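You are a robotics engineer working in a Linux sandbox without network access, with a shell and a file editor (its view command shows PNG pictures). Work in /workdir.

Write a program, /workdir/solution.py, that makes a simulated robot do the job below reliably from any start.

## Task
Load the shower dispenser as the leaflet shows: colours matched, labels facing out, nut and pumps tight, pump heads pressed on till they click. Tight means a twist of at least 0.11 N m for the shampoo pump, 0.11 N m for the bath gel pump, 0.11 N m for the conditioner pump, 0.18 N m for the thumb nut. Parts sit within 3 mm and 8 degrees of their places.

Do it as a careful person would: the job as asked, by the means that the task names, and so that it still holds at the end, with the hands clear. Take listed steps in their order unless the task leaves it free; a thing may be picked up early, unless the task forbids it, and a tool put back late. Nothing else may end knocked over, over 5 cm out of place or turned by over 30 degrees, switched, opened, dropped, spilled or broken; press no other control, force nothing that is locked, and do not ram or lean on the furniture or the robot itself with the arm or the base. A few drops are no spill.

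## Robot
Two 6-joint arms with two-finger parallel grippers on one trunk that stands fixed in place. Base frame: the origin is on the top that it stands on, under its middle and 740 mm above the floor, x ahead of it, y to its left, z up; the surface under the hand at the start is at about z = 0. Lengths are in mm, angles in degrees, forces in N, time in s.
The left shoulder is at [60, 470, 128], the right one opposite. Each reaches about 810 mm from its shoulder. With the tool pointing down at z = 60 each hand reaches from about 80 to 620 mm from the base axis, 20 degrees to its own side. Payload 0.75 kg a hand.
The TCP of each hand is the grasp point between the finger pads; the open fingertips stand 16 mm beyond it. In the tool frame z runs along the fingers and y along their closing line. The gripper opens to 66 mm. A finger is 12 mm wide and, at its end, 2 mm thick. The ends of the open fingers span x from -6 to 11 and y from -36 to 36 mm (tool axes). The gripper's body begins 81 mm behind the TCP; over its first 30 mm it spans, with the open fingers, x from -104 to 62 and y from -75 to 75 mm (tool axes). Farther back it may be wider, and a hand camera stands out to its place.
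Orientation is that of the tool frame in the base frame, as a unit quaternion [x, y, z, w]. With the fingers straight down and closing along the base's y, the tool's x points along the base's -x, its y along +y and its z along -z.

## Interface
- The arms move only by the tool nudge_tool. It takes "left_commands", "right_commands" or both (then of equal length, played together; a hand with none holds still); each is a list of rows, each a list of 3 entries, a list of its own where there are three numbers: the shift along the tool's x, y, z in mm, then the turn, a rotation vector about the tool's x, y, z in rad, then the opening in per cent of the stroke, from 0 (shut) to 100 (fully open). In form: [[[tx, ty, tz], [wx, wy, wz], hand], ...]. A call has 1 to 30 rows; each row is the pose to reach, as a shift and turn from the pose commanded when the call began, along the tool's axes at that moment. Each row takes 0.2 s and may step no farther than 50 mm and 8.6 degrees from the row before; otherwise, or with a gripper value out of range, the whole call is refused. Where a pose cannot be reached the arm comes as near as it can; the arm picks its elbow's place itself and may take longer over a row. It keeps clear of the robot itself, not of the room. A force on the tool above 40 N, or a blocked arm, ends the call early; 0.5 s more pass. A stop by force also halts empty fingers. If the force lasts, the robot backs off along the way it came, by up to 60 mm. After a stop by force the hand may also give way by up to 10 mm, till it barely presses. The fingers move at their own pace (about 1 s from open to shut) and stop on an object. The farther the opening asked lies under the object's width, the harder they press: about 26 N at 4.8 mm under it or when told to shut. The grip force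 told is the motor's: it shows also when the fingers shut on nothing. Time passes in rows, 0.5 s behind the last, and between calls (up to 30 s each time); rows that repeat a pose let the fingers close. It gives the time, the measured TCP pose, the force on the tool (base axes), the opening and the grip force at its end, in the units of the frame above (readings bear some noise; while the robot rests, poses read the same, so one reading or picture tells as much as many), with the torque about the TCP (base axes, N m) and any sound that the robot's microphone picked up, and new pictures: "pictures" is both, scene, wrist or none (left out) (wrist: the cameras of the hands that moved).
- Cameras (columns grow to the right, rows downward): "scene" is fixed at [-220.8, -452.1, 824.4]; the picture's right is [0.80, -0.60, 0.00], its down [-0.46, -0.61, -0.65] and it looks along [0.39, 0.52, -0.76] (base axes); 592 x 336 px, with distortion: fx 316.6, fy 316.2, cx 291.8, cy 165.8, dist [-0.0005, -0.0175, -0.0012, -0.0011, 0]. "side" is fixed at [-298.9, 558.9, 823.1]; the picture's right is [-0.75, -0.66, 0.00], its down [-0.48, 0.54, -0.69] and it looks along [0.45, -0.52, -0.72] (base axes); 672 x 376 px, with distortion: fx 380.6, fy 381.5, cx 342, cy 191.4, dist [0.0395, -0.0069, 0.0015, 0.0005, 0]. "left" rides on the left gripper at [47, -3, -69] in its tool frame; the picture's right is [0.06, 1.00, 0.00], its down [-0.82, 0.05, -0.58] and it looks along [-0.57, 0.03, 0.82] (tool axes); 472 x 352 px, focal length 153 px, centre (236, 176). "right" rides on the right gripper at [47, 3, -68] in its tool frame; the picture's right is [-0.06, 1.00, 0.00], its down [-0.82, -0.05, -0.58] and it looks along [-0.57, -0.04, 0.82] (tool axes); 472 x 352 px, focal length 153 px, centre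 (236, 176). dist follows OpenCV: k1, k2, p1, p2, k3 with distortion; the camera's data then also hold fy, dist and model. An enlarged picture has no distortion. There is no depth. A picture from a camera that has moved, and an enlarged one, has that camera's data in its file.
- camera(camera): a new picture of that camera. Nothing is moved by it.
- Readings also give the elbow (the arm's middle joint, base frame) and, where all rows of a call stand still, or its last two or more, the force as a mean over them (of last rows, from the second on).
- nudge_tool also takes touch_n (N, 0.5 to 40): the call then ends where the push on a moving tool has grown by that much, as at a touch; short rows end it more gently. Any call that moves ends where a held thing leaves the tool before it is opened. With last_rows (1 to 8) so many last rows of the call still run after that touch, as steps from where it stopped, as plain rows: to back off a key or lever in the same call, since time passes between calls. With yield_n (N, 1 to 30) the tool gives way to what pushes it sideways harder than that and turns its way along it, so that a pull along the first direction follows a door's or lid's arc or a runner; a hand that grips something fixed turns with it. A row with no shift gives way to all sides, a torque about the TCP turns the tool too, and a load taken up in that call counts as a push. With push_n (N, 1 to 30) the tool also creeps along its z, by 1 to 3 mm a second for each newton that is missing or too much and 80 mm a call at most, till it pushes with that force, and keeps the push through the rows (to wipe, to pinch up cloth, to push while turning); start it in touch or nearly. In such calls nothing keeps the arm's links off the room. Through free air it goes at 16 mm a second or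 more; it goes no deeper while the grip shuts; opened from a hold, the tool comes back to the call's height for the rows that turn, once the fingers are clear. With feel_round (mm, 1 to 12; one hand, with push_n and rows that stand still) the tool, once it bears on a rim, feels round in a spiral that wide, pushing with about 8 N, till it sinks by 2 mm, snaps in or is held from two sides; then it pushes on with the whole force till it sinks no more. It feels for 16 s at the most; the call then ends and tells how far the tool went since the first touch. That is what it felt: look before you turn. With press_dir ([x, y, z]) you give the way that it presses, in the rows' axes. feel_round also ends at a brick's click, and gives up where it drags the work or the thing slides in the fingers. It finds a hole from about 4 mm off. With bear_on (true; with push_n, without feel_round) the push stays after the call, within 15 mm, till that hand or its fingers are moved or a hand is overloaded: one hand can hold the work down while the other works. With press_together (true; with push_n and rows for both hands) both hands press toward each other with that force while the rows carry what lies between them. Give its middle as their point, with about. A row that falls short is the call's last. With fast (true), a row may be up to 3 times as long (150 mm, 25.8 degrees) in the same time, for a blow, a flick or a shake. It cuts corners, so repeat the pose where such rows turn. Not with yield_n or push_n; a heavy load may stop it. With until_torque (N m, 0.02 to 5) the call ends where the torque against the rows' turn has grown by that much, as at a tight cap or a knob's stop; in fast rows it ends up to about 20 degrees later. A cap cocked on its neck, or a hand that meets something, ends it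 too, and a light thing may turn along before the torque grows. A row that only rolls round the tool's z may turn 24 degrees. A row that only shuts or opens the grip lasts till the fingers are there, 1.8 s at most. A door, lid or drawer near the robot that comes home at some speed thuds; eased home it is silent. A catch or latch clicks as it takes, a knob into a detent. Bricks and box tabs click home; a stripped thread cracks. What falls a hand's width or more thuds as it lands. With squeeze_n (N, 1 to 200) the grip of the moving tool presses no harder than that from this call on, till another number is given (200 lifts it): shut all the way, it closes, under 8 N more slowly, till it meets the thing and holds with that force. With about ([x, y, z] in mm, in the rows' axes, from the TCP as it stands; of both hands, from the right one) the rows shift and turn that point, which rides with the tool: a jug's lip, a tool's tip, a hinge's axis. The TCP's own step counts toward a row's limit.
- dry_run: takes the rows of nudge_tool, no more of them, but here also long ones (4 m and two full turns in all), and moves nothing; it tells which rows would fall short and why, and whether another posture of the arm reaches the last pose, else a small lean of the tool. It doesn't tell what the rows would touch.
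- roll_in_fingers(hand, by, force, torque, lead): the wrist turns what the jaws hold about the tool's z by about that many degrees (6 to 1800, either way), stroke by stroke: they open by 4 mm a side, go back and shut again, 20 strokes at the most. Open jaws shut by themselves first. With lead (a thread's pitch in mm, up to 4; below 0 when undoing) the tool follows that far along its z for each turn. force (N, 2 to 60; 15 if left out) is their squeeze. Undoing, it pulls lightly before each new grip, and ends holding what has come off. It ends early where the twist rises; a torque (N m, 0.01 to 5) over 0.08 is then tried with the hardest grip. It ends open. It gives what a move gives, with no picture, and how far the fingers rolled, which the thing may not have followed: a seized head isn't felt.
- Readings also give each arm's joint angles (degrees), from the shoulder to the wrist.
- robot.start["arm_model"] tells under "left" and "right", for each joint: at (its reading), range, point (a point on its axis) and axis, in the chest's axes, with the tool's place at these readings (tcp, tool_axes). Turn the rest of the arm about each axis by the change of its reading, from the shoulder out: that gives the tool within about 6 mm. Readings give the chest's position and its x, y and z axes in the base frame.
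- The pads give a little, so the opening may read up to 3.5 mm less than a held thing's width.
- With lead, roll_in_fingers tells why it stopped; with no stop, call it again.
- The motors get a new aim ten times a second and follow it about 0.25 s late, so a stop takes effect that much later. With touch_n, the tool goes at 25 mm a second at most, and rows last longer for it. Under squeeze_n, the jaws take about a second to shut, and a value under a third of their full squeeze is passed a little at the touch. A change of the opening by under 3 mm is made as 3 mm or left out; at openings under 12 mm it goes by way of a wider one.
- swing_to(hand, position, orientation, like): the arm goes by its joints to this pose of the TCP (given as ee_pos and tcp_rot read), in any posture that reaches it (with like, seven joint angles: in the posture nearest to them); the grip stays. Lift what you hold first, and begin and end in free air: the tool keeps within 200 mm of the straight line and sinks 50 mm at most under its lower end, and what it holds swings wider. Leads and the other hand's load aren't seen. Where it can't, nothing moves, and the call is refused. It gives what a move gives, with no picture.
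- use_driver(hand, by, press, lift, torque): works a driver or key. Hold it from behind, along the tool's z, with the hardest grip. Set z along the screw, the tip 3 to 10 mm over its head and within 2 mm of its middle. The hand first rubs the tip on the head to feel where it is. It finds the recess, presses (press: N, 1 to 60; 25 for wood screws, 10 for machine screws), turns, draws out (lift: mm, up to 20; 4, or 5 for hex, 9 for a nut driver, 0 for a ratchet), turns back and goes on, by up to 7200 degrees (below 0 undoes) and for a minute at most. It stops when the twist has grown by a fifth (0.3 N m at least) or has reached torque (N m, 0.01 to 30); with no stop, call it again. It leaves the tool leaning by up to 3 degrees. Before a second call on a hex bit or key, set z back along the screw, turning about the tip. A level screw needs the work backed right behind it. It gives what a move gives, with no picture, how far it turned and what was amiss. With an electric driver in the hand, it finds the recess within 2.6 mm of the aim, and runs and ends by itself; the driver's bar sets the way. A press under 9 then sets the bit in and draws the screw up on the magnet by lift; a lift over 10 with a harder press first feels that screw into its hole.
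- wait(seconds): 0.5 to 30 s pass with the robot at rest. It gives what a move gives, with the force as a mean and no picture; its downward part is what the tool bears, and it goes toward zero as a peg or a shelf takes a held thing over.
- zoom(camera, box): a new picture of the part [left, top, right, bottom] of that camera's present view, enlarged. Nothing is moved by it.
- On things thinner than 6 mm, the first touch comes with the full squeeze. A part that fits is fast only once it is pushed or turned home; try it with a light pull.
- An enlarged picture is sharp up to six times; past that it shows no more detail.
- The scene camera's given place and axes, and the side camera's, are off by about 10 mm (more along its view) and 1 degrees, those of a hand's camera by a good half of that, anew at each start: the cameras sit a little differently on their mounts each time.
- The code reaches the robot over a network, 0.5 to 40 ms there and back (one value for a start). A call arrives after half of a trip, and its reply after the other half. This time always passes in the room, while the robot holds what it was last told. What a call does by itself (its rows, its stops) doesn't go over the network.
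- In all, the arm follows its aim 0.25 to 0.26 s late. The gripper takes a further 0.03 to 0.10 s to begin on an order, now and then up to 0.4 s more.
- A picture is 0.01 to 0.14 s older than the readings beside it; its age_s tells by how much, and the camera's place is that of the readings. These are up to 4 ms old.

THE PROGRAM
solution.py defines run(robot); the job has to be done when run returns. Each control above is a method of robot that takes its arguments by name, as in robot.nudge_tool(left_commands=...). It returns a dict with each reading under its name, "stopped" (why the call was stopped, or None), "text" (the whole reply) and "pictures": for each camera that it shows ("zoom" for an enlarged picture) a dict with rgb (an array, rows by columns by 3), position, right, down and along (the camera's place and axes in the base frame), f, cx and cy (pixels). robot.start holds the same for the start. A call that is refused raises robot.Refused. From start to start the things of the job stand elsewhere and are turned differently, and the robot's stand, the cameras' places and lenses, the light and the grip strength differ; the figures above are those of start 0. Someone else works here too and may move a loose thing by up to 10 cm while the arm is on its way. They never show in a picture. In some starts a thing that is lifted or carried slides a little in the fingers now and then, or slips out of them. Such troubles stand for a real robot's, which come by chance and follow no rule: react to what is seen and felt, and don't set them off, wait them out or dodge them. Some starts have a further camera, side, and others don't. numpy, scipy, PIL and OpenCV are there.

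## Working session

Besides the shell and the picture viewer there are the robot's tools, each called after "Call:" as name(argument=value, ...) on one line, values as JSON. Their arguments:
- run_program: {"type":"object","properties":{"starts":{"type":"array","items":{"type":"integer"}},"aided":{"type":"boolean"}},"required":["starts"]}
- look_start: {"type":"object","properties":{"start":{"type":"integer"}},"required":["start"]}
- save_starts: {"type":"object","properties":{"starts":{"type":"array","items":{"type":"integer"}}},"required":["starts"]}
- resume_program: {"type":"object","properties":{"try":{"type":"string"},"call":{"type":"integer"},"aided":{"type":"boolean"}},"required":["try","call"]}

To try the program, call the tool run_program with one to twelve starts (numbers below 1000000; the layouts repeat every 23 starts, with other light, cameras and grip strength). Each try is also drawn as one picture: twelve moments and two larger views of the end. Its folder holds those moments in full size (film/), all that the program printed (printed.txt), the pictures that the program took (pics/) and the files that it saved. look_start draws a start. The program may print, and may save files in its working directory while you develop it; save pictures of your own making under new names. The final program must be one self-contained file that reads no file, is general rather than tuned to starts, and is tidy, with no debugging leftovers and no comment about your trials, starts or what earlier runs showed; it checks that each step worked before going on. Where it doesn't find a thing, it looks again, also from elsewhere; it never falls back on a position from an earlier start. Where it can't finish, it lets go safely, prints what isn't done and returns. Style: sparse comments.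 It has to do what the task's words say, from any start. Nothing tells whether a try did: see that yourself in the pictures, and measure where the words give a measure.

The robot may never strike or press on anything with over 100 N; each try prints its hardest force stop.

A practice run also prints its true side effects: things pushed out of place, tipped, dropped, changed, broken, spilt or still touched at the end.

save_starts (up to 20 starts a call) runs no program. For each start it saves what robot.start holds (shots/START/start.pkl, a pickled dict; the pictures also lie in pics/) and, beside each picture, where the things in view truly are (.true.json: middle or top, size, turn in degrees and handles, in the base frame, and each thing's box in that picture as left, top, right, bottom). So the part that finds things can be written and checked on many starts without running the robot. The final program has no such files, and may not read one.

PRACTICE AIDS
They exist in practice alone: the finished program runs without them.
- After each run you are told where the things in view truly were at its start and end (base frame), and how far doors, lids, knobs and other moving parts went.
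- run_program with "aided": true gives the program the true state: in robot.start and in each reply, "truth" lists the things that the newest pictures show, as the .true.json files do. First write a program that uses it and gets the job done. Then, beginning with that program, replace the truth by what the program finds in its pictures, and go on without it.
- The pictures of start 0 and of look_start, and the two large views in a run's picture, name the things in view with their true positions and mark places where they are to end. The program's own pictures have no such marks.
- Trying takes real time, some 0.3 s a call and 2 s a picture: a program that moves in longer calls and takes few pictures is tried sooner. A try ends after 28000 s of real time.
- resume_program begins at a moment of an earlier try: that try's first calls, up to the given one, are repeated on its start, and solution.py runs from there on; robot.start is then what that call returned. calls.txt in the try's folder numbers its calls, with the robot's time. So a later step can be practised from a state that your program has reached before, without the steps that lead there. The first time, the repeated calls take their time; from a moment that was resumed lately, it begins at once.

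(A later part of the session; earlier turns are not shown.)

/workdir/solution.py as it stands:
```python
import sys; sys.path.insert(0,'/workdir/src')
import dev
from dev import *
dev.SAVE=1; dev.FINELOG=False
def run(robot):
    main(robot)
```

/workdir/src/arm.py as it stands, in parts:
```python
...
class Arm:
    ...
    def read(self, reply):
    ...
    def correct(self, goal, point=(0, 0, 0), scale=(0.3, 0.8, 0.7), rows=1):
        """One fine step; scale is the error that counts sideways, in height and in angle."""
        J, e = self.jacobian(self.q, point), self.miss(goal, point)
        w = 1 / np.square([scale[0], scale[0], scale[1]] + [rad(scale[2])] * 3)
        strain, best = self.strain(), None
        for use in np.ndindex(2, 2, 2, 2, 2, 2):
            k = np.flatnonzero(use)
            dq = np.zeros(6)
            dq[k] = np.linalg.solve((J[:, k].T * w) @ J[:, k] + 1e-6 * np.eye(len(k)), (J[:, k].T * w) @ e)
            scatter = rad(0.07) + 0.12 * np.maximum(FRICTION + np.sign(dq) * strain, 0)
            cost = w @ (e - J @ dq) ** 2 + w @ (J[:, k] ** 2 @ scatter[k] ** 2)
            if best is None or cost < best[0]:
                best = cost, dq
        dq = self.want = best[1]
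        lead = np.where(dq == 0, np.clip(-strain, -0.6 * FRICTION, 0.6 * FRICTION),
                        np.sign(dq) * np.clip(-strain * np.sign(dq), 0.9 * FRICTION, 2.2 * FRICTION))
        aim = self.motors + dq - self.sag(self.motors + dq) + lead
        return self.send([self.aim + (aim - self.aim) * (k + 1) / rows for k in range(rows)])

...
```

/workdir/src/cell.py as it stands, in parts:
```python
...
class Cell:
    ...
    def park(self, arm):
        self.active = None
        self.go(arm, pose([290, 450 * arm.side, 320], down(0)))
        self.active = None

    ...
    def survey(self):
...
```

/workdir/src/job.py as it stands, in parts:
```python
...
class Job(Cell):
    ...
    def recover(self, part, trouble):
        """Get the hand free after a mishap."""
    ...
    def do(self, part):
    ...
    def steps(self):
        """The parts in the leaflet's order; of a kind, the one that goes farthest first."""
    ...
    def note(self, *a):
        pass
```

```bash
cd /workdir; cat src/cell.py; cat src/dev.py src/devlog.py
```

```text
from find import *


# ---------------------------------------------------------------- the work place

COLOURS = {'green': 'shampoo', 'orange': 'bath gel', 'pink': 'conditioner'}
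UP, ROUND = np.array([0, 0, 1.0]), list(range(0, 360, 15))
TILTS = (0, -10, 10, -20, 20, -27, 27, -33, 33)
LOOKOUTS = (150, 70, 0), (60, 180, 70), (80, 300, 0), (280, 330, 0), (250, 160, -70)


def kind(shape, width, grips, yaws, pad, level=0.0, white=None, tilts=TILTS, turns=(0,), beside=2.4):
    """grips: points that the pads take, pad mm beyond the TCP; turns: the turns that make no difference."""
    solids = shape.solids + (white.solids if white else [])
    return SimpleNamespace(shape=shape, white=white, whole=Shape(solids, holes=shape.holes), skin=skin(solids, 10), width=width, level=level, turns=turns, grasps=[
        pose(p, down(rad(yaw), (0, rad(tilt)))) @ pose([-beside, 0, -pad]) for p in grips for yaw in yaws for tilt in tilts], pad=pad)


KINDS = {
    'bottle': kind(BOTTLE, 42, [(0, 0, 88)], (90, 270), 8),
    'yoke': kind(YOKE, 40, [(0, y, 2) for y in (-31, 31)], (90, 270), 14, 8, tilts=TILTS[:5]),
    'nut': kind(NUT, 26.4, [(0, 0, 10)], ROUND, 8, tilts=TILTS[:5], turns=ROUND),
    'pump': kind(COLLAR, 31, [(0, 0, 10.5)], ROUND, 9, RACK_TOP, STEM, turns=ROUND),
    'head': kind(HEAD, 25.2, [(0, 0, 17)], [a for a in ROUND if abs((a + 90) % 180 - 90) <= 30], 7),
}


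class Part(Thing):
    def __init__(self, sort, tint):
        self.sort, self.kind, self.fitted, self.shots, self.last, self.turned, self.tried = sort, KINDS[sort], None, [], None, 0.0, []
        super().__init__(self.kind.whole, None, tint)
        self.name = f"{COLOURS.get(tint, '')} {sort}".strip()

    def lose(self):
        self.last, self.T, self.fitted = self.last if self.T is None else self.T[:3, 3] * [1, 1, 0], None, None

    def focus(self, T=None):
        """The points that a close picture should take in."""
        P = self.shape.points
        return apply(self.T if T is None else T, P[P[:, 2] >= 0])

    def pieces(self, T=None):
        T = self.T if T is None else T
        return [Thing(self.kind.shape, T, self.tint)] + ([Thing(self.kind.white, T)] if self.kind.white else [])


class Patch:
    """A low obstacle, known by the spots of the table that it covers."""

    def __init__(self, spots, height):
        self.spots, self.height = np.vstack([spots, [1e4, 1e4]]), height

    def distance(self, P):
        return np.maximum(cKDTree(self.spots).query(P[:, :2])[0] - 1, P[:, 2] - self.height).min()


class Lost(Trouble):
    """A part is not where it was thought to be."""


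class Cell:
    """What stands where, and moving and looking among it."""

    def __init__(self, robot):
        self.robot, self.arms = robot, [Arm(robot, 'left'), Arm(robot, 'right')]
        self.calib = Calibration(self.arms)
        self.parts = {(sort, tint): Part(sort, tint) for sort, tints in (
            ('bottle', COLOURS), ('pump', COLOURS), ('yoke', ['black']), ('head', COLOURS), ('nut', ['brass'])) for tint in tints}
        self.fixed, self.rest, self.active, self.shots = [Thing(STAND, pose())], [], None, []

    @property
    def base(self):
        return Thing(BASE, self.calib.base)

    def things(self, *but):
        """All that is known to stand about, except for the given parts."""
        for p in self.parts.values():
            if p.fitted is not None:
                p.T = self.calib.base @ p.fitted
        held = [a.held for a in self.arms]
        return self.fixed + [self.base] + [p for p in self.parts.values() if p.T is not None and p not in but and p not in held]

    def nearest(self, p):
        return min(self.arms, key=lambda arm: norm(arm.shoulder - p))

    def gaps(self, P, *but):
        """Distance of the points from each obstacle; the last is the space behind the base, where the leaflet stands."""
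        return np.array([t.distance(P) for t in self.things(*but) + self.rest + [Thing(BEHIND, self.calib.base)]])

    def room(self, arm, T, P, *but):
        """The same for points that ride with the tool at this pose; the forearm counts against the robot's stand."""
        gaps, joints = self.gaps(apply(T, P), *but), arm.chain(arm.ik(T))[2]
        gaps[0] = min(gaps[0], STAND.distance(np.linspace(joints[2], joints[3], 12), 70).min() - 38)
        return gaps

    def go(self, arm, goal, opening=None):
        """Move over everything that is in the way."""
        if self.active not in (None, arm):
            self.park(self.active)
        self.active = arm
        arm.reset_aim()
        P = hand_points(round(max(arm.opening, opening or 0)))
        if arm.held:
            P = np.vstack([P, apply(arm.hold, arm.held.kind.skin)])
        need = np.minimum(np.minimum(self.room(arm, arm.T, P), self.room(arm, goal, P)) - 3, 14)
        far = norm((goal - arm.T)[:2, 3]) > 50
        lowest = NECK + 12 - min(apply(T, P)[:, 2].min() - T[2, 3] for T in (arm.T, goal)) if far else 0
        least, best = 7, None
        for detour, z in itertools.product((False, True), [lowest] + [z for z in range(90, 361, 30) if z > lowest]):
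            stops = [arm.T, arm.raised(arm.T, z), arm.raised(goal, z), goal]
            if detour:
                stops.insert(2, arm.unpolar(np.r_[rad(-55) * arm.side, 330, (arm.polar(stops[1]) + arm.polar(stops[2]))[2:] / 2]))
            path = [q for A, B in zip(stops, stops[1:]) if norm(A - B) > 1e-6 for q in arm.arc(B, A)]
            short = 0
            for T in (arm.fk(a + (b - a) * u) for a, b in zip([arm.q] + path, path) for u in (0.5, 1)):
                short = max(short, (need - self.room(arm, T, P)).max(), np.inf if arm.slack(T) < -3 else 0)
                if short >= least:
                    break
            if short < least:
                least, best = short - 1, path
            if least < 1:
                break
        if best is None:
            raise Trouble('there is no free way')
        if best:
            arm.must(arm.follow(best, grip=opening and 100 * opening / STROKE))
            arm.confirm_aim()

    def park(self, arm):
        self.active = None
        self.go(arm, pose([290, 450 * arm.side, 320], down(0)))
        self.active = None

    def visit(self, arm, target, offset):
        """Bring the hand's camera near target + offset, with the target in its free view."""
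        options = []
        for pull, yaw, tilt in itertools.product(range(0, 300, 25), rad(np.arange(-150, 151, 30)), rad([-30, -15, 0, 15])):
            eye = target + offset + rz(arm.bearing(target)) @ [-pull, 0, 0]
            R = down(arm.bearing(eye) + yaw, (0, tilt))
            x, y, z = R.T @ (target - eye)
            cost = (np.arctan2(-x, z) - 0.12) ** 2 / 0.03 + np.arctan2(y, z) ** 2 / 0.2 + (yaw / 2) ** 2 + (tilt / 0.5) ** 2 + pull / 25
            options.append((cost, pose(eye - R @ arm.mount[:3, 3], R)))
        for _, T in sorted(options, key=lambda o: o[0]):
            if arm.slack(T) > 2 and self.room(arm, T, hand_points(STROKE))[:-1].min() > 15:
                return self.go(arm, T, STROKE)
        raise Trouble('there is no place to look from')

    def tour(self, arm):
        """Go round the lookouts and give a picture from each."""
        for x, y, yaw in LOOKOUTS:
            p = np.array([x, y * arm.side, 320])
            self.go(arm, pose(p, down(arm.bearing(p) + rad(yaw) * arm.side)), STROKE)
            yield arm.snap()

    def calibrate(self, arm):
        shots, close, seen = [], [], False
        for pic in self.tour(arm):
            shots.append(pic)
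            arm.table = table_colour([p.rgb for p in shots])
            if len(shots) in (1, 4):
                self.calib.see_fingers(arm.snap(np.array([apply(arm.T, [2, y, 8]) for y in (-42, 42)]), 14))
            seen = self.see_base(arm, close) or seen if seen else self.calib.find_base(arm.place_picture(pic))
        if not seen:
            raise Trouble('the base is not to be seen')
        for offset in (-110, 0, 265), (0, 0, 275), (70, 0, 275):
            self.visit(arm, apply(self.calib.base, [15, 0, 25]), self.calib.base[:3, :3] @ offset)
            shots.append(arm.snap())
            self.see_base(arm, close)
        for pic in shots + close:
            pic.table, pic.masks = arm.table, {}
        self.shots += shots
        return close

    def see_base(self, arm, kept=None):
        pic = arm.snap(self.base.corners(), 8)
        good = self.calib.see_base(pic, [t for t in self.things() if t.shape is not BASE])
        if good and kept is not None:
            kept.append(pic)
        return good

    def survey(self):
        for arm in self.arms:
            arm.reset_aim()
            arm.must(arm.follow(arm.arc(arm.raised(arm.T, 300))))
            arm.must(arm.follow(arm.arc(pose([290, 450 * arm.side, 320], down(0)))))
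        self.read_tags([pic for arm in self.arms for pic in self.calibrate(arm)])
        for pic in self.shots:
            pic.arm.place_picture(pic)
        for part in self.parts.values():
            self.spot(part, self.shots)
        pumps = np.array([p.T[:3, 3] for p in self.parts.values() if p.sort == 'pump' and p.T is not None])
        if len(pumps) > 1:
            along = np.linalg.svd(pumps - pumps.mean(0))[2][0]
            self.fixed.append(Thing(RACK, pose([*pumps.mean(0)[:2], 0], rz(np.arctan2(along[0], -along[1]))), 'wood'))

    def read_tags(self, pics):
        """Which pocket has which colour on its tag."""
        spots = np.array([[(-28, y + dy, z) for dy in (-15, -8, 0, 8, 15) for z in (17, 28)] for y in (PITCH, 0, -PITCH)])
        hues = np.zeros((3, 2))
        for pic in pics:
            pic.arm.place_picture(pic)
            P, eye = apply(self.calib.base, spots), apply(inv(self.calib.base), pic.eye)
            if in_view(pic, P.reshape(-1, 3)).all():
                hue = np.median(pic.sample(np.dstack(pic.chroma()[:2]), pic.project(P)), 1)
                hues += (hue - hue.mean(0)) * max(0, (-28 - eye[0]) / norm(eye)) ** 2
        usual = {'green': (-0.27, 0.15), 'orange': (0.42, 0.15), 'pink': (0.49, -0.05)}
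        order = max(itertools.permutations(COLOURS), key=lambda tints: (hues * [usual[t] for t in tints]).sum())
        if not hues.any():
            raise Trouble('the colour tags are not to be seen')
        self.pocket = dict(zip(order, (PITCH, 0, -PITCH)))

    def spot(self, part, pics):
        T, score = detect(part.pieces()[0], [pose([0, 0, part.kind.level])], pics, self.things(part))
        part.T, part.shots = T if score > 0.18 else None, list(pics)
        return part.T is not None

    def locate(self, part):
        """Search for a missing part, first round where it was last and then everywhere."""
        if part.T is not None:
            return
        pics, arms = [], self.arms
        if part.last is not None:
            arms = sorted(arms, key=lambda arm: norm(arm.shoulder - part.last))
            for offset in (0, 0, 320), (-100, 40, 290), (90, -40, 290):
                self.visit(arms[0], part.last, np.array(offset))
                pics.append(arms[0].snap())
            if self.spot(part, pics):
                return
        for arm in arms:
            pics += self.tour(arm)
            if self.spot(part, pics):
                return
        raise Trouble(f'the {part.name} is not to be found')

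    def look(self, arm, part, cov, rough=False):
        """Measure a part afresh, given how far off it may be."""
        pivot = apply(part.T, part.kind.shape.points.mean(0))
        pic = arm.snap(part.focus(), 10 if rough else 5)
        others = [pic.fingers] + [t for t in self.things(part) if norm(t.T[:2, 3] - pivot[:2]) < 220]
        cov = cov + self.calib.doubt(pic, pivot)
        found = fit(part.pieces(), [pic], cov, pivot, others, rough)
        T = found.move @ part.T
        if found.share < 0.5 or (contrast(part.pieces(T)[0], pic, others[1:]) or 0) < 0.15:
            raise Lost(f'the {part.name} is not where it was')
        part.T = T
        return pic
import sys,os,time,pickle,json,traceback
import job,cell,find,calib,vis
from job import *
from devvis import draw
np.set_printoptions(suppress=True,linewidth=220,precision=2)
class Proxy:
    def __init__(s,robot,n=0): s._r=robot; s.start=robot.start; s.Refused=robot.Refused; s.n=n; s.t=0; s.truth={}; s.spent=0; s.calls=[]
    def __getattr__(s,n):
        f=getattr(s._r,n)
        def g(**k):
            s.n+=1; t0=time.time(); r=f(**k); s.spent+=time.time()-t0; s.t=r.get('time_s',s.t)
            for t in r.get('truth') or []: s.truth[t['name']]=t
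            txt=r.get('text',''); s.calls.append((s.n,n,k,{a:b for a,b in r.items() if a not in('pictures','truth')}))
            extra=[l for l in txt.split('\n') if l and not l.startswith(('left','right','time','chest','picture','Picture'))]
            if n not in('zoom','camera') and (r.get('stopped') or (n=='dry_run' and 'short' in txt) or 'out of reach' in txt or 'sound' in txt or 'heard' in txt): log('  !',n,str(r.get('stopped'))[:90],[e for e in extra if not e.startswith('stopped')])
            return r
        return g
LOG=None; ROBOT=None; DEPTH=[0]; NP=[0]; SAVE=True; CK=True
def log(*a):
    global LOG
    if LOG is None: LOG=open('log.txt','w')
    print('%4d %5.1f'%(ROBOT.n,ROBOT.t)+'  '*DEPTH[0],*a,file=LOG,flush=True)
def G(g): return '[%s | %s]'%(' '.join('%.1f'%v for v in g[:3]),' '.join('%.1f'%v for v in deg(g[3:])))
_fit=vis.fit
def tfit(things,pics,cov,pivot=None,others=(),rough=False,width=None):
    f=_fit(things,pics,cov,pivot,others,rough,width); NP[0]+=1; who=sys._getframe(1).f_code.co_name; who=sys._getframe(2).f_code.co_name if who=='refit' else who
    log('fit#%d'%NP[0],who,things[0].tint,'R' if rough else '','%.2f n%d'%(f.share,f.count),G(f.x),'sd',G(np.sqrt(np.diag(f.cov))))
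    if SAVE:
        os.makedirs('fits',exist_ok=True)
        cv2.imwrite('fits/%03d.jpg'%NP[0],np.hstack([draw(p,[t.at(f.move@t.T) for t in things],others,1) for p in pics]),[1,88])
        if SAVE>1: pickle.dump(([(t.T,t.tint,t.shape) for t in things],[(np.uint8(p.rgb),p.T,p.f,p.centre,p.table) for p in pics],cov,pivot,[(o.T,o.tint,o.shape) for o in others],rough,f.x),open('fits/%03d.pkl'%NP[0],'wb'))
    return f
for m in(job,cell,find,calib,vis): m.fit=tfit
def show(x):
    if isinstance(x,(Part,Arm)): return x.name
    if isinstance(x,np.ndarray): return 'T(%s y%.0f l%.0f)'%(x[:3,3].round(1),deg(heading(x)),lean(x)) if x.shape==(4,4) else G(x) if x.shape==(6,) else str(x) if x.size<8 else '..'
    if isinstance(x,(tuple,list)): return '('+', '.join(show(v) for v in x[:4])+')'
    return '%.1f'%x if isinstance(x,float) else str(x)[:90] if isinstance(x,(str,int,bool,np.bool_,type(None),Exception)) else '..'
def trace(cls,name,after=None,head=True):
    f=getattr(cls,name)
    def g(self,*a,**k):
        if head: log('>',name,*map(show,a))
        DEPTH[0]+=head
        try: r=f(self,*a,**k)
        finally: DEPTH[0]-=head
        if after: log('<',name,after(self,r,*a,**k))
        return r
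    setattr(cls,name,g)
SKIP='things nearest gaps stance seat tour base go look visit spot see_base park steps note mate dispenser label_signs plan regrip view locate room height screw_grip bear'.split()
for c in(Cell,Job):
    for n in list(vars(c)):
        if callable(vars(c)[n]) and not n.startswith('_') and n not in SKIP: trace(c,n,(lambda s,r,*a,**k:show(r)) if n in('plan_to_seat','slide_in','press','holds','screw') else None,n not in('home','look_in_hand','plan_to_seat'))
trace(Job,'home',lambda s,r,arm,*a,**k:'miss '+G(arm.miss(r,arm.hold[:3,3]))+' hold '+show(arm.hold)+' op %.1f'%arm.opening,False)
trace(Cell,'spot',lambda s,r,p,*a,**k:p.name+' '+show(p.T),False)
trace(Cell,'go',lambda s,r,arm,goal,*a,**k:arm.name+' '+show(goal)+' q%s'%deg(arm.q).round(),False)
trace(Arm,'settle',lambda s,r,goal,point=(0,0,0),*a,**k:str(r)+' '+G(s.miss(goal,point)),False)
trace(Arm,'set_opening',lambda s,r,o:'%.1f -> %.1f %.0fN'%(o,s.opening,s.squeeze),False)
_correct=Arm.correct
def correct(s,goal,point=(0,0,0),*a,**k):
    e,q0,s0,a0=s.miss(goal,point),s.motors.copy(),s.strain(),s.aim.copy(); r=_correct(s,goal,point,*a,**k)
    if FINELOG: log('   fine',G(e),'want',deg(s.want),'got',deg(s.motors-q0),'s0',deg(s0),'s1',deg(s.strain()))
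    return r
Arm.correct=correct; FINELOG=True
def truth(j,*names):
    j.robot.camera(camera='scene')
    for n,t in j.robot.truth.items():
        if any(k in n for k in names): log('TRUTH',n,t['centre'],'yaw',t['yaw']+90,'tilt',t['tilt'],t['foot_top_z'],{k:v for k,v in t.items() if k not in('name','centre','yaw','tilt','foot_top_z','box','size')})
def note(j,part,*a):
    arm=j.active
    t=[t for n,t in j.robot.truth.items() if part and n.endswith(part.name)]
    log('note',sys._getframe(1).f_code.co_name,*[np.round(np.asarray(x,float),2) for x in a],'tq',arm.reply[arm.name+'_torque'][2],'tw %.2f'%arm.twist,'F',arm.reply[arm.name+'_ft_force'],*(t and (t[0]['centre'],t[0]['foot_top_z'],t[0]['yaw']+90,t[0]['tilt'])))
Job.note=note
def attach(j,robot):
    j.robot=robot
    for a in j.arms: a.robot=robot
def checkpoint(j,name):
    r=j.robot; attach(j,None)
    for p in j.shots+[q for x in j.parts.values() for q in x.shots]: p.masks={}
    for v in j.calib.views: v[0].masks={}
    try: pickle.dump((j,r.n),open(f'ck_{name}.pkl','wb'))
    finally: attach(j,r)
    log('== checkpoint',name,'call',r.n)
def begin(robot,resume=None,at=None):
    global ROBOT
    if resume:
        j,n=pickle.load(open(resume,'rb')); ROBOT=Proxy(robot,n); attach(j,ROBOT)
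        for p in j.parts.values(): p.kind=KINDS[p.sort]; p.shape=p.kind.whole; p.tried=getattr(p,'tried',[])
        if at: ROBOT.n=at
        for a in j.arms: a.read(robot.start)
        return j
    ROBOT=Proxy(robot); return Job(ROBOT)

def main(robot,resume=None,at=None,only=None):
    t0=time.time(); j=begin(robot,resume,at); out='ok'
    try:
        if not resume: j.survey(); j.order=j.steps(); j.done=[]; CK and checkpoint(j,'survey')
        for p in j.order:
            if p in j.done or (only and p.sort not in only): continue
            j.do(p); j.done.append(p); log('== done',p.name); CK and checkpoint(j,p.sort+'_'+p.tint)
        j.park(j.active)
    except Exception: log(traceback.format_exc()); out=traceback.format_exc()[-200:]
    pickle.dump(j.robot.calls,open('calls.pkl','wb'))
    print(out,'real',round(time.time()-t0),'in calls',round(j.robot.spent),time.strftime('%H:%M:%S',time.gmtime(t0)))
import pickle,time,cv2,numpy as np
class Log:
    def __init__(s,robot,keep=True):
        s._r=robot; s.start=robot.start; s.Refused=robot.Refused; s.log=[('start',{},robot.start,{})]; s.note={}; s.keep=keep
    def __getattr__(s,n):
        f=getattr(s._r,n)
        def g(**k):
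            r=f(**k); s.log.append((n,k,r,dict(s.note))); return r
        return g
    def save(s,f='log.pkl'): pickle.dump(s.log,open(f,'wb'))
```

```bash
cd /workdir; sed -n 1,250p src/job.py
```

```text
from cell import *


# ---------------------------------------------------------------- the job

def fitting(mouth, rest, stages, side, angle, pitch=None, grip=None, twist=None):
    """Heights over the seat where a part meets its mate and where it comes to rest; stops over the mouth; the aim's tolerance."""
    return SimpleNamespace(**locals())


FITTINGS = {
    'bottle': fitting(26.8, 0, (30, 8, 3), 0.9, 1.0),
    'yoke': fitting(20.5, 0, (28, 8, 3), 0.55, 0.4),
    'nut': fitting(10.5, 5.7, (28, 10, 3), 0.7, 1.0, pitch=1, grip=21.0, twist=0.18),
    'pump': fitting(15.6, 9.6, (120, 108, 24, 3), 0.7, 1.0, pitch=3, grip=20.5, twist=0.11),
    'head': fitting(12.5, 4.5, (30, 10, 3), 0.55, 1.0),
}
MATES = {'pump': 'bottle', 'head': 'pump'}
AFFORDABLE, ENGAGED = 30, 100


def upright(T, z):
    return pose([*T[:2, 3], z], rz(heading(T)))


def lift(part, T):
    """How far a part at this pose must rise to be clear."""
    return RACK_TOP + 2 if part.sort == 'pump' and lean(T) < 45 else 40


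class Job(Cell):
    def mate(self, part):
        return self.parts.get((MATES.get(part.sort), part.tint))

    def seat(self, part):
        """Where the part belongs, in the base's frame."""
        if part.sort == 'bottle':
            return pose([0, self.pocket[part.tint], FLOOR])
        if part.sort == 'yoke':
            holes = np.array([(0, self.pocket[t]) for t in COLOURS] + [(STUD_X, 0)])
            pegs = np.array([apply(self.parts['bottle', t].fitted, [0, 0, NECK])[:2] for t in COLOURS] + [(STUD_X, 0)])
            A = np.vstack([[[1, 0, -y], [0, 1, x]] for x, y in holes])
            x, y, turn = np.linalg.lstsq(A, (pegs - holes).ravel(), rcond=None)[0]
            return pose([x, y, FLOOR + SHOULDER], rz(turn))
        if part.sort == 'nut':
            return pose([STUD_X, 0, FLOOR + SHOULDER + 5])
        top = NECK if part.sort == 'pump' else STEM.points[:, 2].max()
        return pose(apply(self.mate(part).fitted, [0, 0, top - FITTINGS[part.sort].mouth]))

    def dispenser(self, *but):
        """The base and what is fitted on it."""
        return [self.base] + [t for p in self.things(*but) if getattr(p, 'fitted', None) is not None for t in p.pieces()]

    # ------------------------------------------------------------ planning

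    def stance(self, arm, part, T, rise):
        """The cost of having the hand at this pose: nearness to obstacles and to the ends of its reach."""
        slack = min(arm.slack(T), arm.slack(shifted(T, rise * UP)))
        if slack < 0.5:
            return np.inf
        P = hand_points(round(part.kind.width + 10))
        gaps = np.minimum(self.room(arm, T, P, part), self.room(arm, shifted(T, 30 * UP), P, part))
        room = min(gaps[:-1].min(), *(STAND.distance(apply(T, P) + z * UP).min() for z in (70, 120, 170)))
        return (max(0, 14 - room) / 5) ** 2 + 20 * max(0, 2 - room) + max(0, -gaps[-1]) / 12 + 4 / (1 + slack) + (arm.ik(T)[5] / 1.6) ** 2

    def plan(self, part, start, goal, rise, turns):
        """The cheapest way from one pose of a part to another: its cost, arm, grasp and turn about the part's axis."""
        costs, turns = {}, [pose(R=rz(rad(a))) for a in turns]

        def key(arm, T):
            return arm.name, (np.round(T, 2) + 0.0).tobytes()

        def stance(arm, T, rise):
            if key(arm, T) not in costs:
                costs[key(arm, T)] = self.stance(arm, part, T, rise)
            return costs[key(arm, T)]

        while True:
            best = 2 * AFFORDABLE, None, None, None
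            for arm, grasp in itertools.product(self.arms, part.kind.grasps):
                cost = ((180 - lean(grasp)) / 14) ** 2 + sum(3 for a, T in part.tried if a is arm and norm(gap(T, start @ grasp)[3:]) < 0.3)
                if cost < best[0]:
                    cost += stance(arm, start @ grasp, lift(part, start))
                for turn in turns if cost < best[0] else ():
                    if cost + stance(arm, goal @ turn @ grasp, rise) < best[0]:
                        best = cost + stance(arm, goal @ turn @ grasp, rise), arm, grasp, turn
            _, arm, grasp, turn = best
            barred = [T for T in (start @ grasp, goal @ turn @ grasp) if not arm.reaches(T)] if arm else []
            if not barred:
                return best
            costs.update({key(arm, T): np.inf for T in barred})

    def plan_to_seat(self, part, start):
        fitting = FITTINGS[part.sort]
        return self.plan(part, start, self.calib.base @ self.seat(part), fitting.mouth + fitting.stages[0], part.kind.turns)

    def relay(self, part):
        """Set a part down on a free spot from which it can go to its seat."""
        spots = [pose([x, y, 0]) for x in range(20, 301, 40) for y in range(-320, 321, 40)]
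        around = np.vstack([ring(norm(part.shape.points[:, :2], axis=1).max() + 25, 3), [0, 0, 3]])
        spots = [T for T in spots if self.gaps(apply(T, around), part).min() > 8]
        spots.sort(key=lambda T: norm((T - part.T)[:2, 3]) + 2 * norm((T - self.calib.base)[:2, 3]))
        for spot, yaw in itertools.product(spots[:24:2], rad([0, 45, -45, 90, -90])):
            spot = pose(spot[:3, 3], rz(heading(self.calib.base) + yaw))
            way = self.plan(part, part.T, spot, 40, part.kind.turns)
            if way[0] < AFFORDABLE and self.plan_to_seat(part, spot)[0] < AFFORDABLE:
                self.take(way[1], part, way[2])
                return self.set_down(way[1], spot @ way[3])
        raise Trouble(f'no hand can bring the {part.name} to its place')

    # ------------------------------------------------------------ picking up

    def inspect(self, part):
        """Look at a loose part from above."""
        arm, yoke = self.nearest(part.T[:3, 3]), part.sort == 'yoke'
        top = apply(part.T, [0, 0, part.shape.points[:, 2].max()])
        self.visit(arm, top, (260 if yoke else 190) * UP)
        self.look(arm, part, spread(6, 5, 7, 5) if yoke else spread(6, 0.5, 0.2, 10), rough=True)
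        pic = self.look(arm, part, spread(2, 3, 3, 2) if yoke else spread(2, 0.5, 0.2, 2))
        if yoke:
            spots = np.stack(np.meshgrid(*(c + np.arange(-100, 100, 3.0) for c in part.T[:2, 3]), 14.0), -1).reshape(-1, 3)
            wood = in_view(pic, spots, self.things()) & (pic.sample(pic.mask('wood'), pic.project(spots)[None])[0] > 0.6)
            self.rest = [Patch(spots[wood, :2], 14)]
        if part.sort == 'bottle':
            self.find_label(arm, part)

    def label_signs(self, part, pics):
        """For each face of a bottle: its pose, how much it looks like a label between coloured bands, and how well it was seen."""
        spots = np.array([[(-21, y, z) for y in (-12, -4, 4, 12) for z in zs] for zs in ((48, 65, 84), (30, 34, 97))]).reshape(-1, 3)
        faces, signs, seen = [part.T @ pose(R=rz(k * np.pi / 2)) for k in range(4)], np.zeros(4), np.zeros(4)
        for (k, T), pic in itertools.product(enumerate(faces), pics):
            P = apply(T, spots)
            way = pic.eye - P.mean(0)
            weight = -T[:3, 0] @ way / norm(way) ** 2 * 300
            free = in_view(pic, P, self.things(part)).reshape(2, -1)
            if weight > 0.2 and free.mean(1).min() > 0.6:
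                label, band = np.average(pic.sample(pic.mask(part.tint), pic.project(P)[None]).reshape(2, -1), 1, free)
                signs[k], seen[k] = signs[k] + weight * (band - label), seen[k] + weight
        return faces, signs / (seen + 0.1), seen

    def find_label(self, arm, part):
        """Turn the bottle's frame to the face with the label."""
        pics = part.shots + [arm.snap()]
        for _ in range(4):
            faces, signs, seen = self.label_signs(part, pics)
            if np.sort(signs)[-1] > 0.2 + max(0, np.sort(signs)[-2]):
                part.T = faces[signs.argmax()]
                return
            T = faces[np.argmin(seen - [0.1 * F[:3, 0] @ self.calib.base[:3, 0] for F in faces])]
            self.visit(arm, apply(T, [0, 0, 70]), 190 * UP - 130 * T[:3, 0])
            self.look(arm, part, spread(2, 0.5, 0.2, 2))
            pics.append(arm.snap(part.corners()))
        raise Lost(f'the label of the {part.name} is not to be seen')

    def take(self, arm, part, grasp):
        """Come down round the part, shut the fingers and lift it clear."""
        width, yoke = part.kind.width, part.sort == 'yoke'
        part.tried.append((arm, part.T @ grasp))
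        self.go(arm, shifted(part.T @ grasp, 40 * UP), width + 16)
        for rise in (40 if part.sort == 'bottle' else 28), 6:
            self.look(arm, part, spread(3, 2, 1.5, 2) if yoke else spread(3, 0.5, 0.2, 2))
            goal = shifted(part.T @ grasp, rise * UP)
            arm.must(arm.move(goal, 15))
            arm.settle(goal, side=1.5, height=2.5, angle=2, tries=3)
        self.look(arm, part, spread(1.5, 1.5, 1, 1) if yoke else spread(1.5, 0.5, 0.2, 1))
        goal = part.T @ grasp
        if yoke:
            arm.settle(shifted(goal, 6 * UP), side=0.8, height=2)
            arm.set_opening(width + 6)
            goal = goal @ pose([0, 0, min(0, apply(goal, hand_points(round(width + 6)))[:, 2].min() - part.corners()[:, 2].min() + 1)])
        arm.must(arm.move(goal, 6))
        arm.settle(goal, (0, 0, part.kind.pad), side=0.7, height=0.8, tries=5)
        arm.set_opening(0)
        if abs(arm.opening - width + 1.5) > 4:
            raise Lost(f'the fingers missed the {part.name}')
        hold = inv(arm.T) @ part.T
        centring = gap(inv(grasp), hold) * [0, 1, 0, 1, 0, len(part.kind.turns) == 1]
        arm.held, arm.hold = part, motion(-centring, np.array([0, 0, part.kind.pad])) @ hold
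        arm.hold[1, 3] -= apply(arm.hold @ grasp, [0, 0, part.kind.pad])[1]
        arm.must(arm.move(shifted(arm.T, lift(part, part.T) * UP), 15))
        self.look_in_hand(arm, [arm.snap(part.focus(arm.T @ arm.hold), 14)])

    def look_in_hand(self, arm, pics, others=()):
        """Measure how the held part sits in the fingers."""
        part, tool = arm.held, pics[0].tool
        axes = np.kron(np.eye(2), tool[:3, :3])
        pieces, pivot = part.pieces(tool @ arm.hold), apply(tool, [0, 0, part.kind.pad])
        near, wide = (axes @ np.diag(np.square([x, 1.0, z, rad(0.5), rad(tip), rad(0.6)])) @ axes.T for x, z, tip in ((1, 1, 1), (3, 6, 7)))
        found = refit(pieces, pics, near, wide, pivot, [pics[0].fingers, *others])
        if found.share < 0.45 or arm.opening < part.kind.width - 6:
            raise Lost(f'the {part.name} has slipped')
        arm.hold = inv(tool) @ found.move @ tool @ arm.hold

    # ------------------------------------------------------------ putting in place

    def home(self, arm):
        """Look at the held part and the dispenser together; gives the tool's pose with the part on its seat."""
        part, mate, group = arm.held, self.mate(arm.held), self.dispenser()
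        mouth = apply(self.calib.base @ self.seat(part), FITTINGS[part.sort].mouth * UP)
        held = Thing(part.shape, arm.T @ arm.hold)
        pics = [arm.snap(np.vstack([t.corners() for t in group])), arm.snap(part.focus(held.T))]
        if part.sort != 'yoke':
            pics.append(arm.snap(mouth + ring(26, 0, n=8)))
        self.look_in_hand(arm, pics[1:] if part.sort != 'yoke' else pics, [mate.at(arm.drift @ mate.T)] if part.sort == 'pump' else [])
        held.T = pics[0].tool @ arm.hold
        cov = 3 * self.calib.doubt(pics[0], mouth, base=True) + spread(1, 1.5, 0.4, 0.3)
        found = fit([t.at(arm.drift @ t.T) for t in group], pics[::2], cov, mouth, [pics[0].fingers, held])
        if found.share < 0.45:
            raise Trouble(f'the place for the {part.name} is not to be made out')
        arm.drift = found.move @ arm.drift
        if mate:
            T, others = arm.drift @ mate.T, [t.at(arm.drift @ t.T) for t in self.dispenser(mate)]
            found = fit(mate.pieces(T), pics[2:], spread(0.4, 0.02, 0.02, 0.5), mouth, [pics[0].fingers, held] + others)
            if found.share > 0.6 and found.count > 100:
                mate.fitted = inv(arm.drift @ self.calib.base) @ found.move @ T
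        return arm.drift @ self.calib.base @ self.seat(part) @ arm.turn @ inv(arm.hold)

    def line_up(self, arm, stages):
        """Bring the held part to just above its mouth; gives the tool's pose with the part on its seat."""
        fitting, home = FITTINGS[arm.held.sort], self.home(arm)
        for stage in stages:
            rise, slack = (fitting.mouth + stage) * UP, 1 if stage == stages[-1] else 1.5
            for _ in range(4):
                tip = arm.hold[:3, 3]
                if abs(arm.miss(shifted(home, rise), tip)[2]) > 3:
                    arm.must(arm.move(shifted(home, rise), 12))
                arm.settle(shifted(home, rise), tip, 0.8 * slack * fitting.side, 1.2 * slack ** 2, slack * fitting.angle)
                home = self.home(arm)
                miss = arm.miss(shifted(home, rise), tip)
                if norm(miss[:2]) < slack * fitting.side and deg(norm(miss[3:])) < 1.5 * slack * fitting.angle:
                    break
        return home

    def slide_in(self, arm, home):
        """Lower the held part through its mouth till it rests; False if it catches on the way."""
        fitting = FITTINGS[arm.held.sort]
        for rise in np.linspace(fitting.mouth, fitting.rest - 1.5, 3 + int((fitting.mouth - fitting.rest) / 9))[1:]:
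            arm.must(arm.move(shifted(home, rise * UP), 4))
            height = -arm.miss(home, arm.hold[:3, 3])[2]
            self.note(arm.held, rise, height)
            if height > max(rise + 4.5, fitting.rest + 3):
                return False
        return True

    def bring(self, part):
        """Fetch a part and lower it onto its mate; gives the arm and the tool's pose with the part on its seat."""
        self.locate(part)
        self.inspect(part)
        if self.plan_to_seat(part, part.T)[0] > AFFORDABLE:
            self.relay(part)
```

```bash
cd /workdir; sed -n 250,480p src/job.py
```

```text
            self.relay(part)
            self.inspect(part)
        _, *way = self.plan_to_seat(part, part.T)
        if way[0] is None:
            raise Trouble(f'no hand can bring the {part.name} to its place')
        (arm, grasp, arm.turn), fitting = way, FITTINGS[part.sort]
        self.take(arm, part, grasp)
        self.go(arm, shifted(self.calib.base @ self.seat(part) @ arm.turn @ inv(arm.hold), (fitting.mouth + fitting.stages[0]) * UP))
        arm.drift, arm.heard, stages = pose(), '', fitting.stages[1:]
        for _ in range(4):
            home = self.line_up(arm, stages)
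            if self.slide_in(arm, home):
                return arm, home
            arm.must(arm.move(shifted(home, (fitting.mouth + 8) * UP), 6))
            stages = stages[-1:]
        raise Trouble(f'the {part.name} does not go in')

    def let_go(self, arm, rise=45):
        part = arm.held
        arm.rest_at(arm.T)
        arm.set_opening(part.kind.width + 8)
        part.T, part.shots, arm.held = arm.T @ arm.hold, [], None
        arm.must(arm.move(shifted(arm.T, rise * UP), 15))

    def set_down(self, arm, T):
        """Stand the held part at this pose on the table, or hang it in the rack."""
        part = arm.held
        self.go(arm, shifted(T @ inv(arm.hold), lift(part, T) * UP))
        self.look_in_hand(arm, [arm.snap(part.focus(arm.T @ arm.hold), 14)])
        for rise in lift(part, T), 5:
            goal = shifted(T @ inv(arm.hold), rise * UP)
            arm.must(arm.move(goal, 12))
            arm.settle(goal, arm.hold[:3, 3], 1.0, 2.0, 1.5, 4)
        arm.move(shifted(goal, -7 * UP), 3)
        self.let_go(arm)
        part.T = T

    # ------------------------------------------------------------ checking

    def view(self, arm, part):
        """A close picture of a part on the dispenser, with its camera placed by the rest of the dispenser."""
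        group, pivot = self.dispenser(part), apply(part.T, part.kind.shape.points.mean(0))
        pics = [arm.snap(np.vstack([t.corners() for t in group])), arm.snap(part.focus(), 10)]
        found = fit(group, pics, 3 * self.calib.doubt(pics[0], pivot, base=True), pivot, [pics[0].fingers, part])
        arm.drift = found.move if found.share > 0.45 else pose()
        pics[1].T, pics[1].fingers.T = inv(arm.drift) @ pics[1].T, inv(arm.drift) @ pics[1].fingers.T
        return pics[1]

    def measure(self, arm, part, rise):
        """Look at a part on the dispenser from above and from the front; gives its pose in the base's frame."""
        part.fitted = shifted(self.seat(part), rise * UP)
        others, turn = self.dispenser(part), 0.1 if len(part.kind.turns) > 1 else 2
        part.shots = [self.view(arm, part)]
        self.visit(arm, apply(part.T, [0, 0, part.kind.shape.points[:, 2].mean()]), self.calib.base[:3, :3] @ [-105, 0, 150])
        part.shots.append(self.view(arm, part))
        found = refit(part.pieces(), part.shots, spread(1, 2, 1, turn), spread(3, 6, 5, 3 * turn), None, others)
        self.note(part, found.share, *np.split(gap(inv(self.calib.base) @ found.move @ part.T, self.seat(part)) * [1, 1, 1, 57, 57, 57], 2))
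        if found.share < 0.45:
            raise (Trouble if part.turned > ENGAGED else Lost)(f'the {part.name} is not to be seen on the dispenser')
        return inv(self.calib.base) @ found.move @ part.T

    def check(self, arm, part, rise=0.0, play=2.2):
        """Note a part as fitted if it is so high over its seat."""
        T = self.measure(arm, part, rise)
        miss = gap(T, part.fitted)
        if part.turned < ENGAGED and (norm(miss[:2]) > 2.6 or abs(miss[2]) > play or deg(norm(miss[3:])) > 6):
            part.fitted, part.T = None, self.calib.base @ T
            raise Trouble(f'the {part.name} is not on its seat')
        if part.sort == 'bottle':
            _, signs, seen = self.label_signs(part, part.shots)
            if seen[0] and signs[0] < 0.05:
                part.fitted = None
                raise Trouble(f'the label of the {part.name} does not face out')
        part.fitted = upright(T, part.fitted[2, 3])

    # ------------------------------------------------------------ screwing and pressing

    def height(self, part):
        """How far over its seat a threaded part stands, by the count of its turns."""
        thread = FITTINGS[part.sort]
        return max(0, thread.rest - thread.pitch * part.turned / 360) if thread.pitch else 0

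    def screw_grip(self, arm, part, frame=pose()):
        p = apply(frame @ self.calib.base @ self.seat(part), (FITTINGS[part.sort].grip + self.height(part)) * UP)
        return pose(p, frame[:3, :3] @ down(arm.bearing(p)))

    def regrip(self, arm, part, angle):
        """Open, wind the wrist to the angle and take the part afresh."""
        grip = self.screw_grip(arm, part, arm.drift)
        arm.set_opening(part.kind.width + 8)
        arm.reset_aim()
        arm.must(arm.rest_at(grip) and arm.roll(angle))
        arm.set_opening(0)
        if abs(arm.opening - part.kind.width + 1) > 3:
            raise Trouble(f'the fingers missed the {part.name}')
        return grip

    def stroke(self, arm, part):
        """Turn the part on as far as the wrist goes; False if it stalls."""
        grip, start = self.regrip(arm, part, -150), arm.rolled
        arm.rest_at(shifted(grip, -(2 + FITTINGS[part.sort].pitch / 2) * UP))
        went = arm.roll(150, 20, until_torque=0.13)
        part.turned += max(0, arm.rolled - start)
        self.note(part, went, part.turned)
        return went and arm.rest_at(self.screw_grip(arm, part, arm.drift))

    def bear(self, arm, twist):
        """Turn on in small steps; True once the wrist has borne the twist at two steps running."""
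        borne = 0
        for angle in arm.rolled + np.arange(4, 49, 4):
            arm.must(arm.roll(angle))
            borne = borne + 1 if arm.twist > twist else 0
            self.note(arm.held, angle)
            if borne == 2:
                return True
        return False

    def holds(self, arm, part):
        """Whether a stalled part stays firm. Short of its seat, it is backed off and tried with the hand bearing another way."""
        firm = max(0.21, FITTINGS[part.sort].twist + 0.06)
        for k in range(17 if self.height(part) > 1 else 1):
            if k % 4 == 0:
                grip = self.regrip(arm, part, -90 + 40 * (k // 4))
            stall = arm.rolled
            if k % 4:
                arm.must(arm.roll(stall - 20 - 2 * k) and arm.rest_at(shifted(grip, rz(2.4 * k) @ [6, 0, 0])) and arm.roll(stall - 12))
            if not self.bear(arm, firm):
                part.turned += arm.rolled - stall
                arm.rest_at(grip)
                return False
        return True

    def screw(self, part):
        """Turn a part that sits on its thread; gives the arm, and whether the part came tight."""
        thread = FITTINGS[part.sort]
        arm = min(self.arms, key=lambda a: self.stance(a, part, self.screw_grip(a, part), 45) - 0.2 * (a is self.active))
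        for rise in 45, 12:
            self.go(arm, shifted(self.screw_grip(arm, part), rise * UP), part.kind.width + 10)
            self.view(arm, part)
        grip, tight = self.screw_grip(arm, part, arm.drift), False
        arm.settle(shifted(grip, 12 * UP), side=1, height=2, tries=4)
        arm.must(arm.move(grip, 6))
        arm.settle(grip, side=0.6, angle=1)
        while not tight and part.turned < 360 * thread.rest / thread.pitch + 900:
            tight = not self.stroke(arm, part) and self.holds(arm, part)
        arm.set_opening(part.kind.width + 8)
        arm.must(arm.move(shifted(arm.T, 45 * UP), 15))
        return arm, tight

    def tighten(self, part):
        """Screw a part down and see that it is."""
        thread, (arm, tight) = FITTINGS[part.sort], self.screw(part)
        T, seat = self.measure(arm, part, self.height(part) if tight else thread.rest), self.seat(part)
        height = T[2, 3] - seat[2, 3]
        part.turned, part.fitted = 360 * max(0, thread.rest - height) / thread.pitch, upright(T, seat[2, 3])
        if height > thread.rest - 1:
            part.fitted, part.T, part.turned = None, self.calib.base @ T, 0.0
            raise Trouble(f'the {part.name} does not take its thread')
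        if height > 1.3 or not tight:
            raise Trouble(f'the {part.name} is not tight')

    def press(self, arm, home):
        """Push the held head down, harder and harder, till it clicks."""
        q, tip = arm.ik(shifted(home, UP)), arm.hold[:3, 3]
        for force in range(3, 28, 3):
            clicked = 'snap' in arm.heard
            arm.send([arm.lean_on(q, -force * UP, tip)] * 2)
            self.note(arm.held, force, -arm.miss(home, tip)[2])
            if clicked:
                break
        return 'snap' in arm.heard

    # ------------------------------------------------------------ the steps

    def load(self, part):
        arm, clicked = self.active, True
        if part.fitted is None:
            arm, home = self.bring(part)
            clicked = part.sort != 'head' or self.press(arm, home)
            self.let_go(arm, 70 if part.sort in ('bottle', 'yoke') else 45)
        self.check(arm, part, self.height(part), 2.2 if clicked else 1.0)
        if FITTINGS[part.sort].pitch:
            self.tighten(part)

    def recover(self, part, trouble):
        """Get the hand free after a mishap."""
        arm = self.active
        if arm is None:
            return
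        if arm.held and arm.set_opening(0) is not None and arm.opening > part.kind.width - 6:
            arm.move(shifted(arm.T, 40 * UP), 15)
            return self.set_down(arm, part.T)
        if arm.held:
            part.T = upright(arm.T @ arm.hold, 0)
        arm.held = None
        arm.set_opening(max(arm.opening, part.kind.width + 8))
        arm.move(arm.raised(arm.T, arm.T[2, 3] + 45), 15)
        if isinstance(trouble, Lost):
            part.lose()

    def do(self, part):
        trouble = None
        for _ in range(8):
            try:
                if trouble:
                    self.recover(part, trouble)
                return self.load(part)
            except Trouble as new:
                print(f'{new}; trying again')
                trouble = new
        raise Trouble(f'the {part.name} could not be fitted')

    def steps(self):
        """The parts in the leaflet's order; of a kind, the one that goes farthest first."""
        order = []
        for sort in FITTINGS:
            parts = [p for p in self.parts.values() if p.sort == sort]
            arm = self.nearest(np.mean([p.T[:3, 3] for p in parts if p.T is not None] or [np.zeros(3)], 0))
            order += sorted(parts, key=lambda p: -norm(apply(self.calib.base, [0, self.pocket.get(p.tint, 0), 0]) - arm.shoulder))
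        return order

    def note(self, *a):
        pass
```

```bash
cd /workdir; cp -r src tmp/src_bak_1730; cat >> src/job.py <<'EOF'

    def withdraw(self):
        """Put down what is still held and take the hand clear."""
        arm = self.active
        for step in lambda: arm.held and self.recover(arm.held, None), lambda: self.park(arm):
            try:
                arm and step()
            except (Trouble, self.robot.Refused) as trouble:
                print(trouble)


def run(robot):
    job = Job(robot)
    left = list(job.parts.values())
    try:
        job.survey()
        left = job.steps()
        while left:
            job.do(left[0])
            left.pop(0)
    except (Trouble, robot.Refused) as trouble:
        print(trouble)
    job.withdraw()
    print('Not done: ' + ', '.join(part.name for part in left) if left else 'The dispenser is loaded.')
EOF
cat > tmp/build.py <<'EOF'
import re,sys
out=['''"""Load the shower dispenser: bottles, yoke, thumb nut, pumps, pump heads.

The hand cameras calibrate the arms on the dispenser's base and find the parts by fitting their shapes to the
pictures. Each part is lined up over its seat by sight, put in, and looked at again before the next one.
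"""''']
for n in 'geo vis shapes arm calib find cell job'.split():
    s=open(f'/workdir/src/{n}.py').read()
    s=re.sub(r'^from (geo|vis|shapes|arm|calib|find|cell) import \*\n+','',s,flags=re.M)
    s=re.sub(r'^ *self\.note\(.*\n','',s,flags=re.M)
    s=s.replace('''    def note(self, *a):\n        pass\n\n''','').replace('dq = self.want = best[1]','dq = best[1]')
    out.append(s.strip('\n'))
s=out[0]+'\n'+'\n\n\n'.join(out[1:])+'\n'
assert 'note' not in re.sub(r'""".*?"""','',s,flags=re.S)
open(sys.argv[1] if len(sys.argv)>1 else '/workdir/solution.py','w').write(s)
compile(s,'solution.py','exec'); print(s.count('\n'),'lines')
EOF
python tmp/build.py && cd /tmp && python -c "
import sys; sys.path.insert(0,'/workdir'); import solution; print('ok')"; cd /workdir; python -m pyflakes solution.py 2>&1 | head
```

```text
1700 lines
ok
python3.13: No module named pyflakes
```

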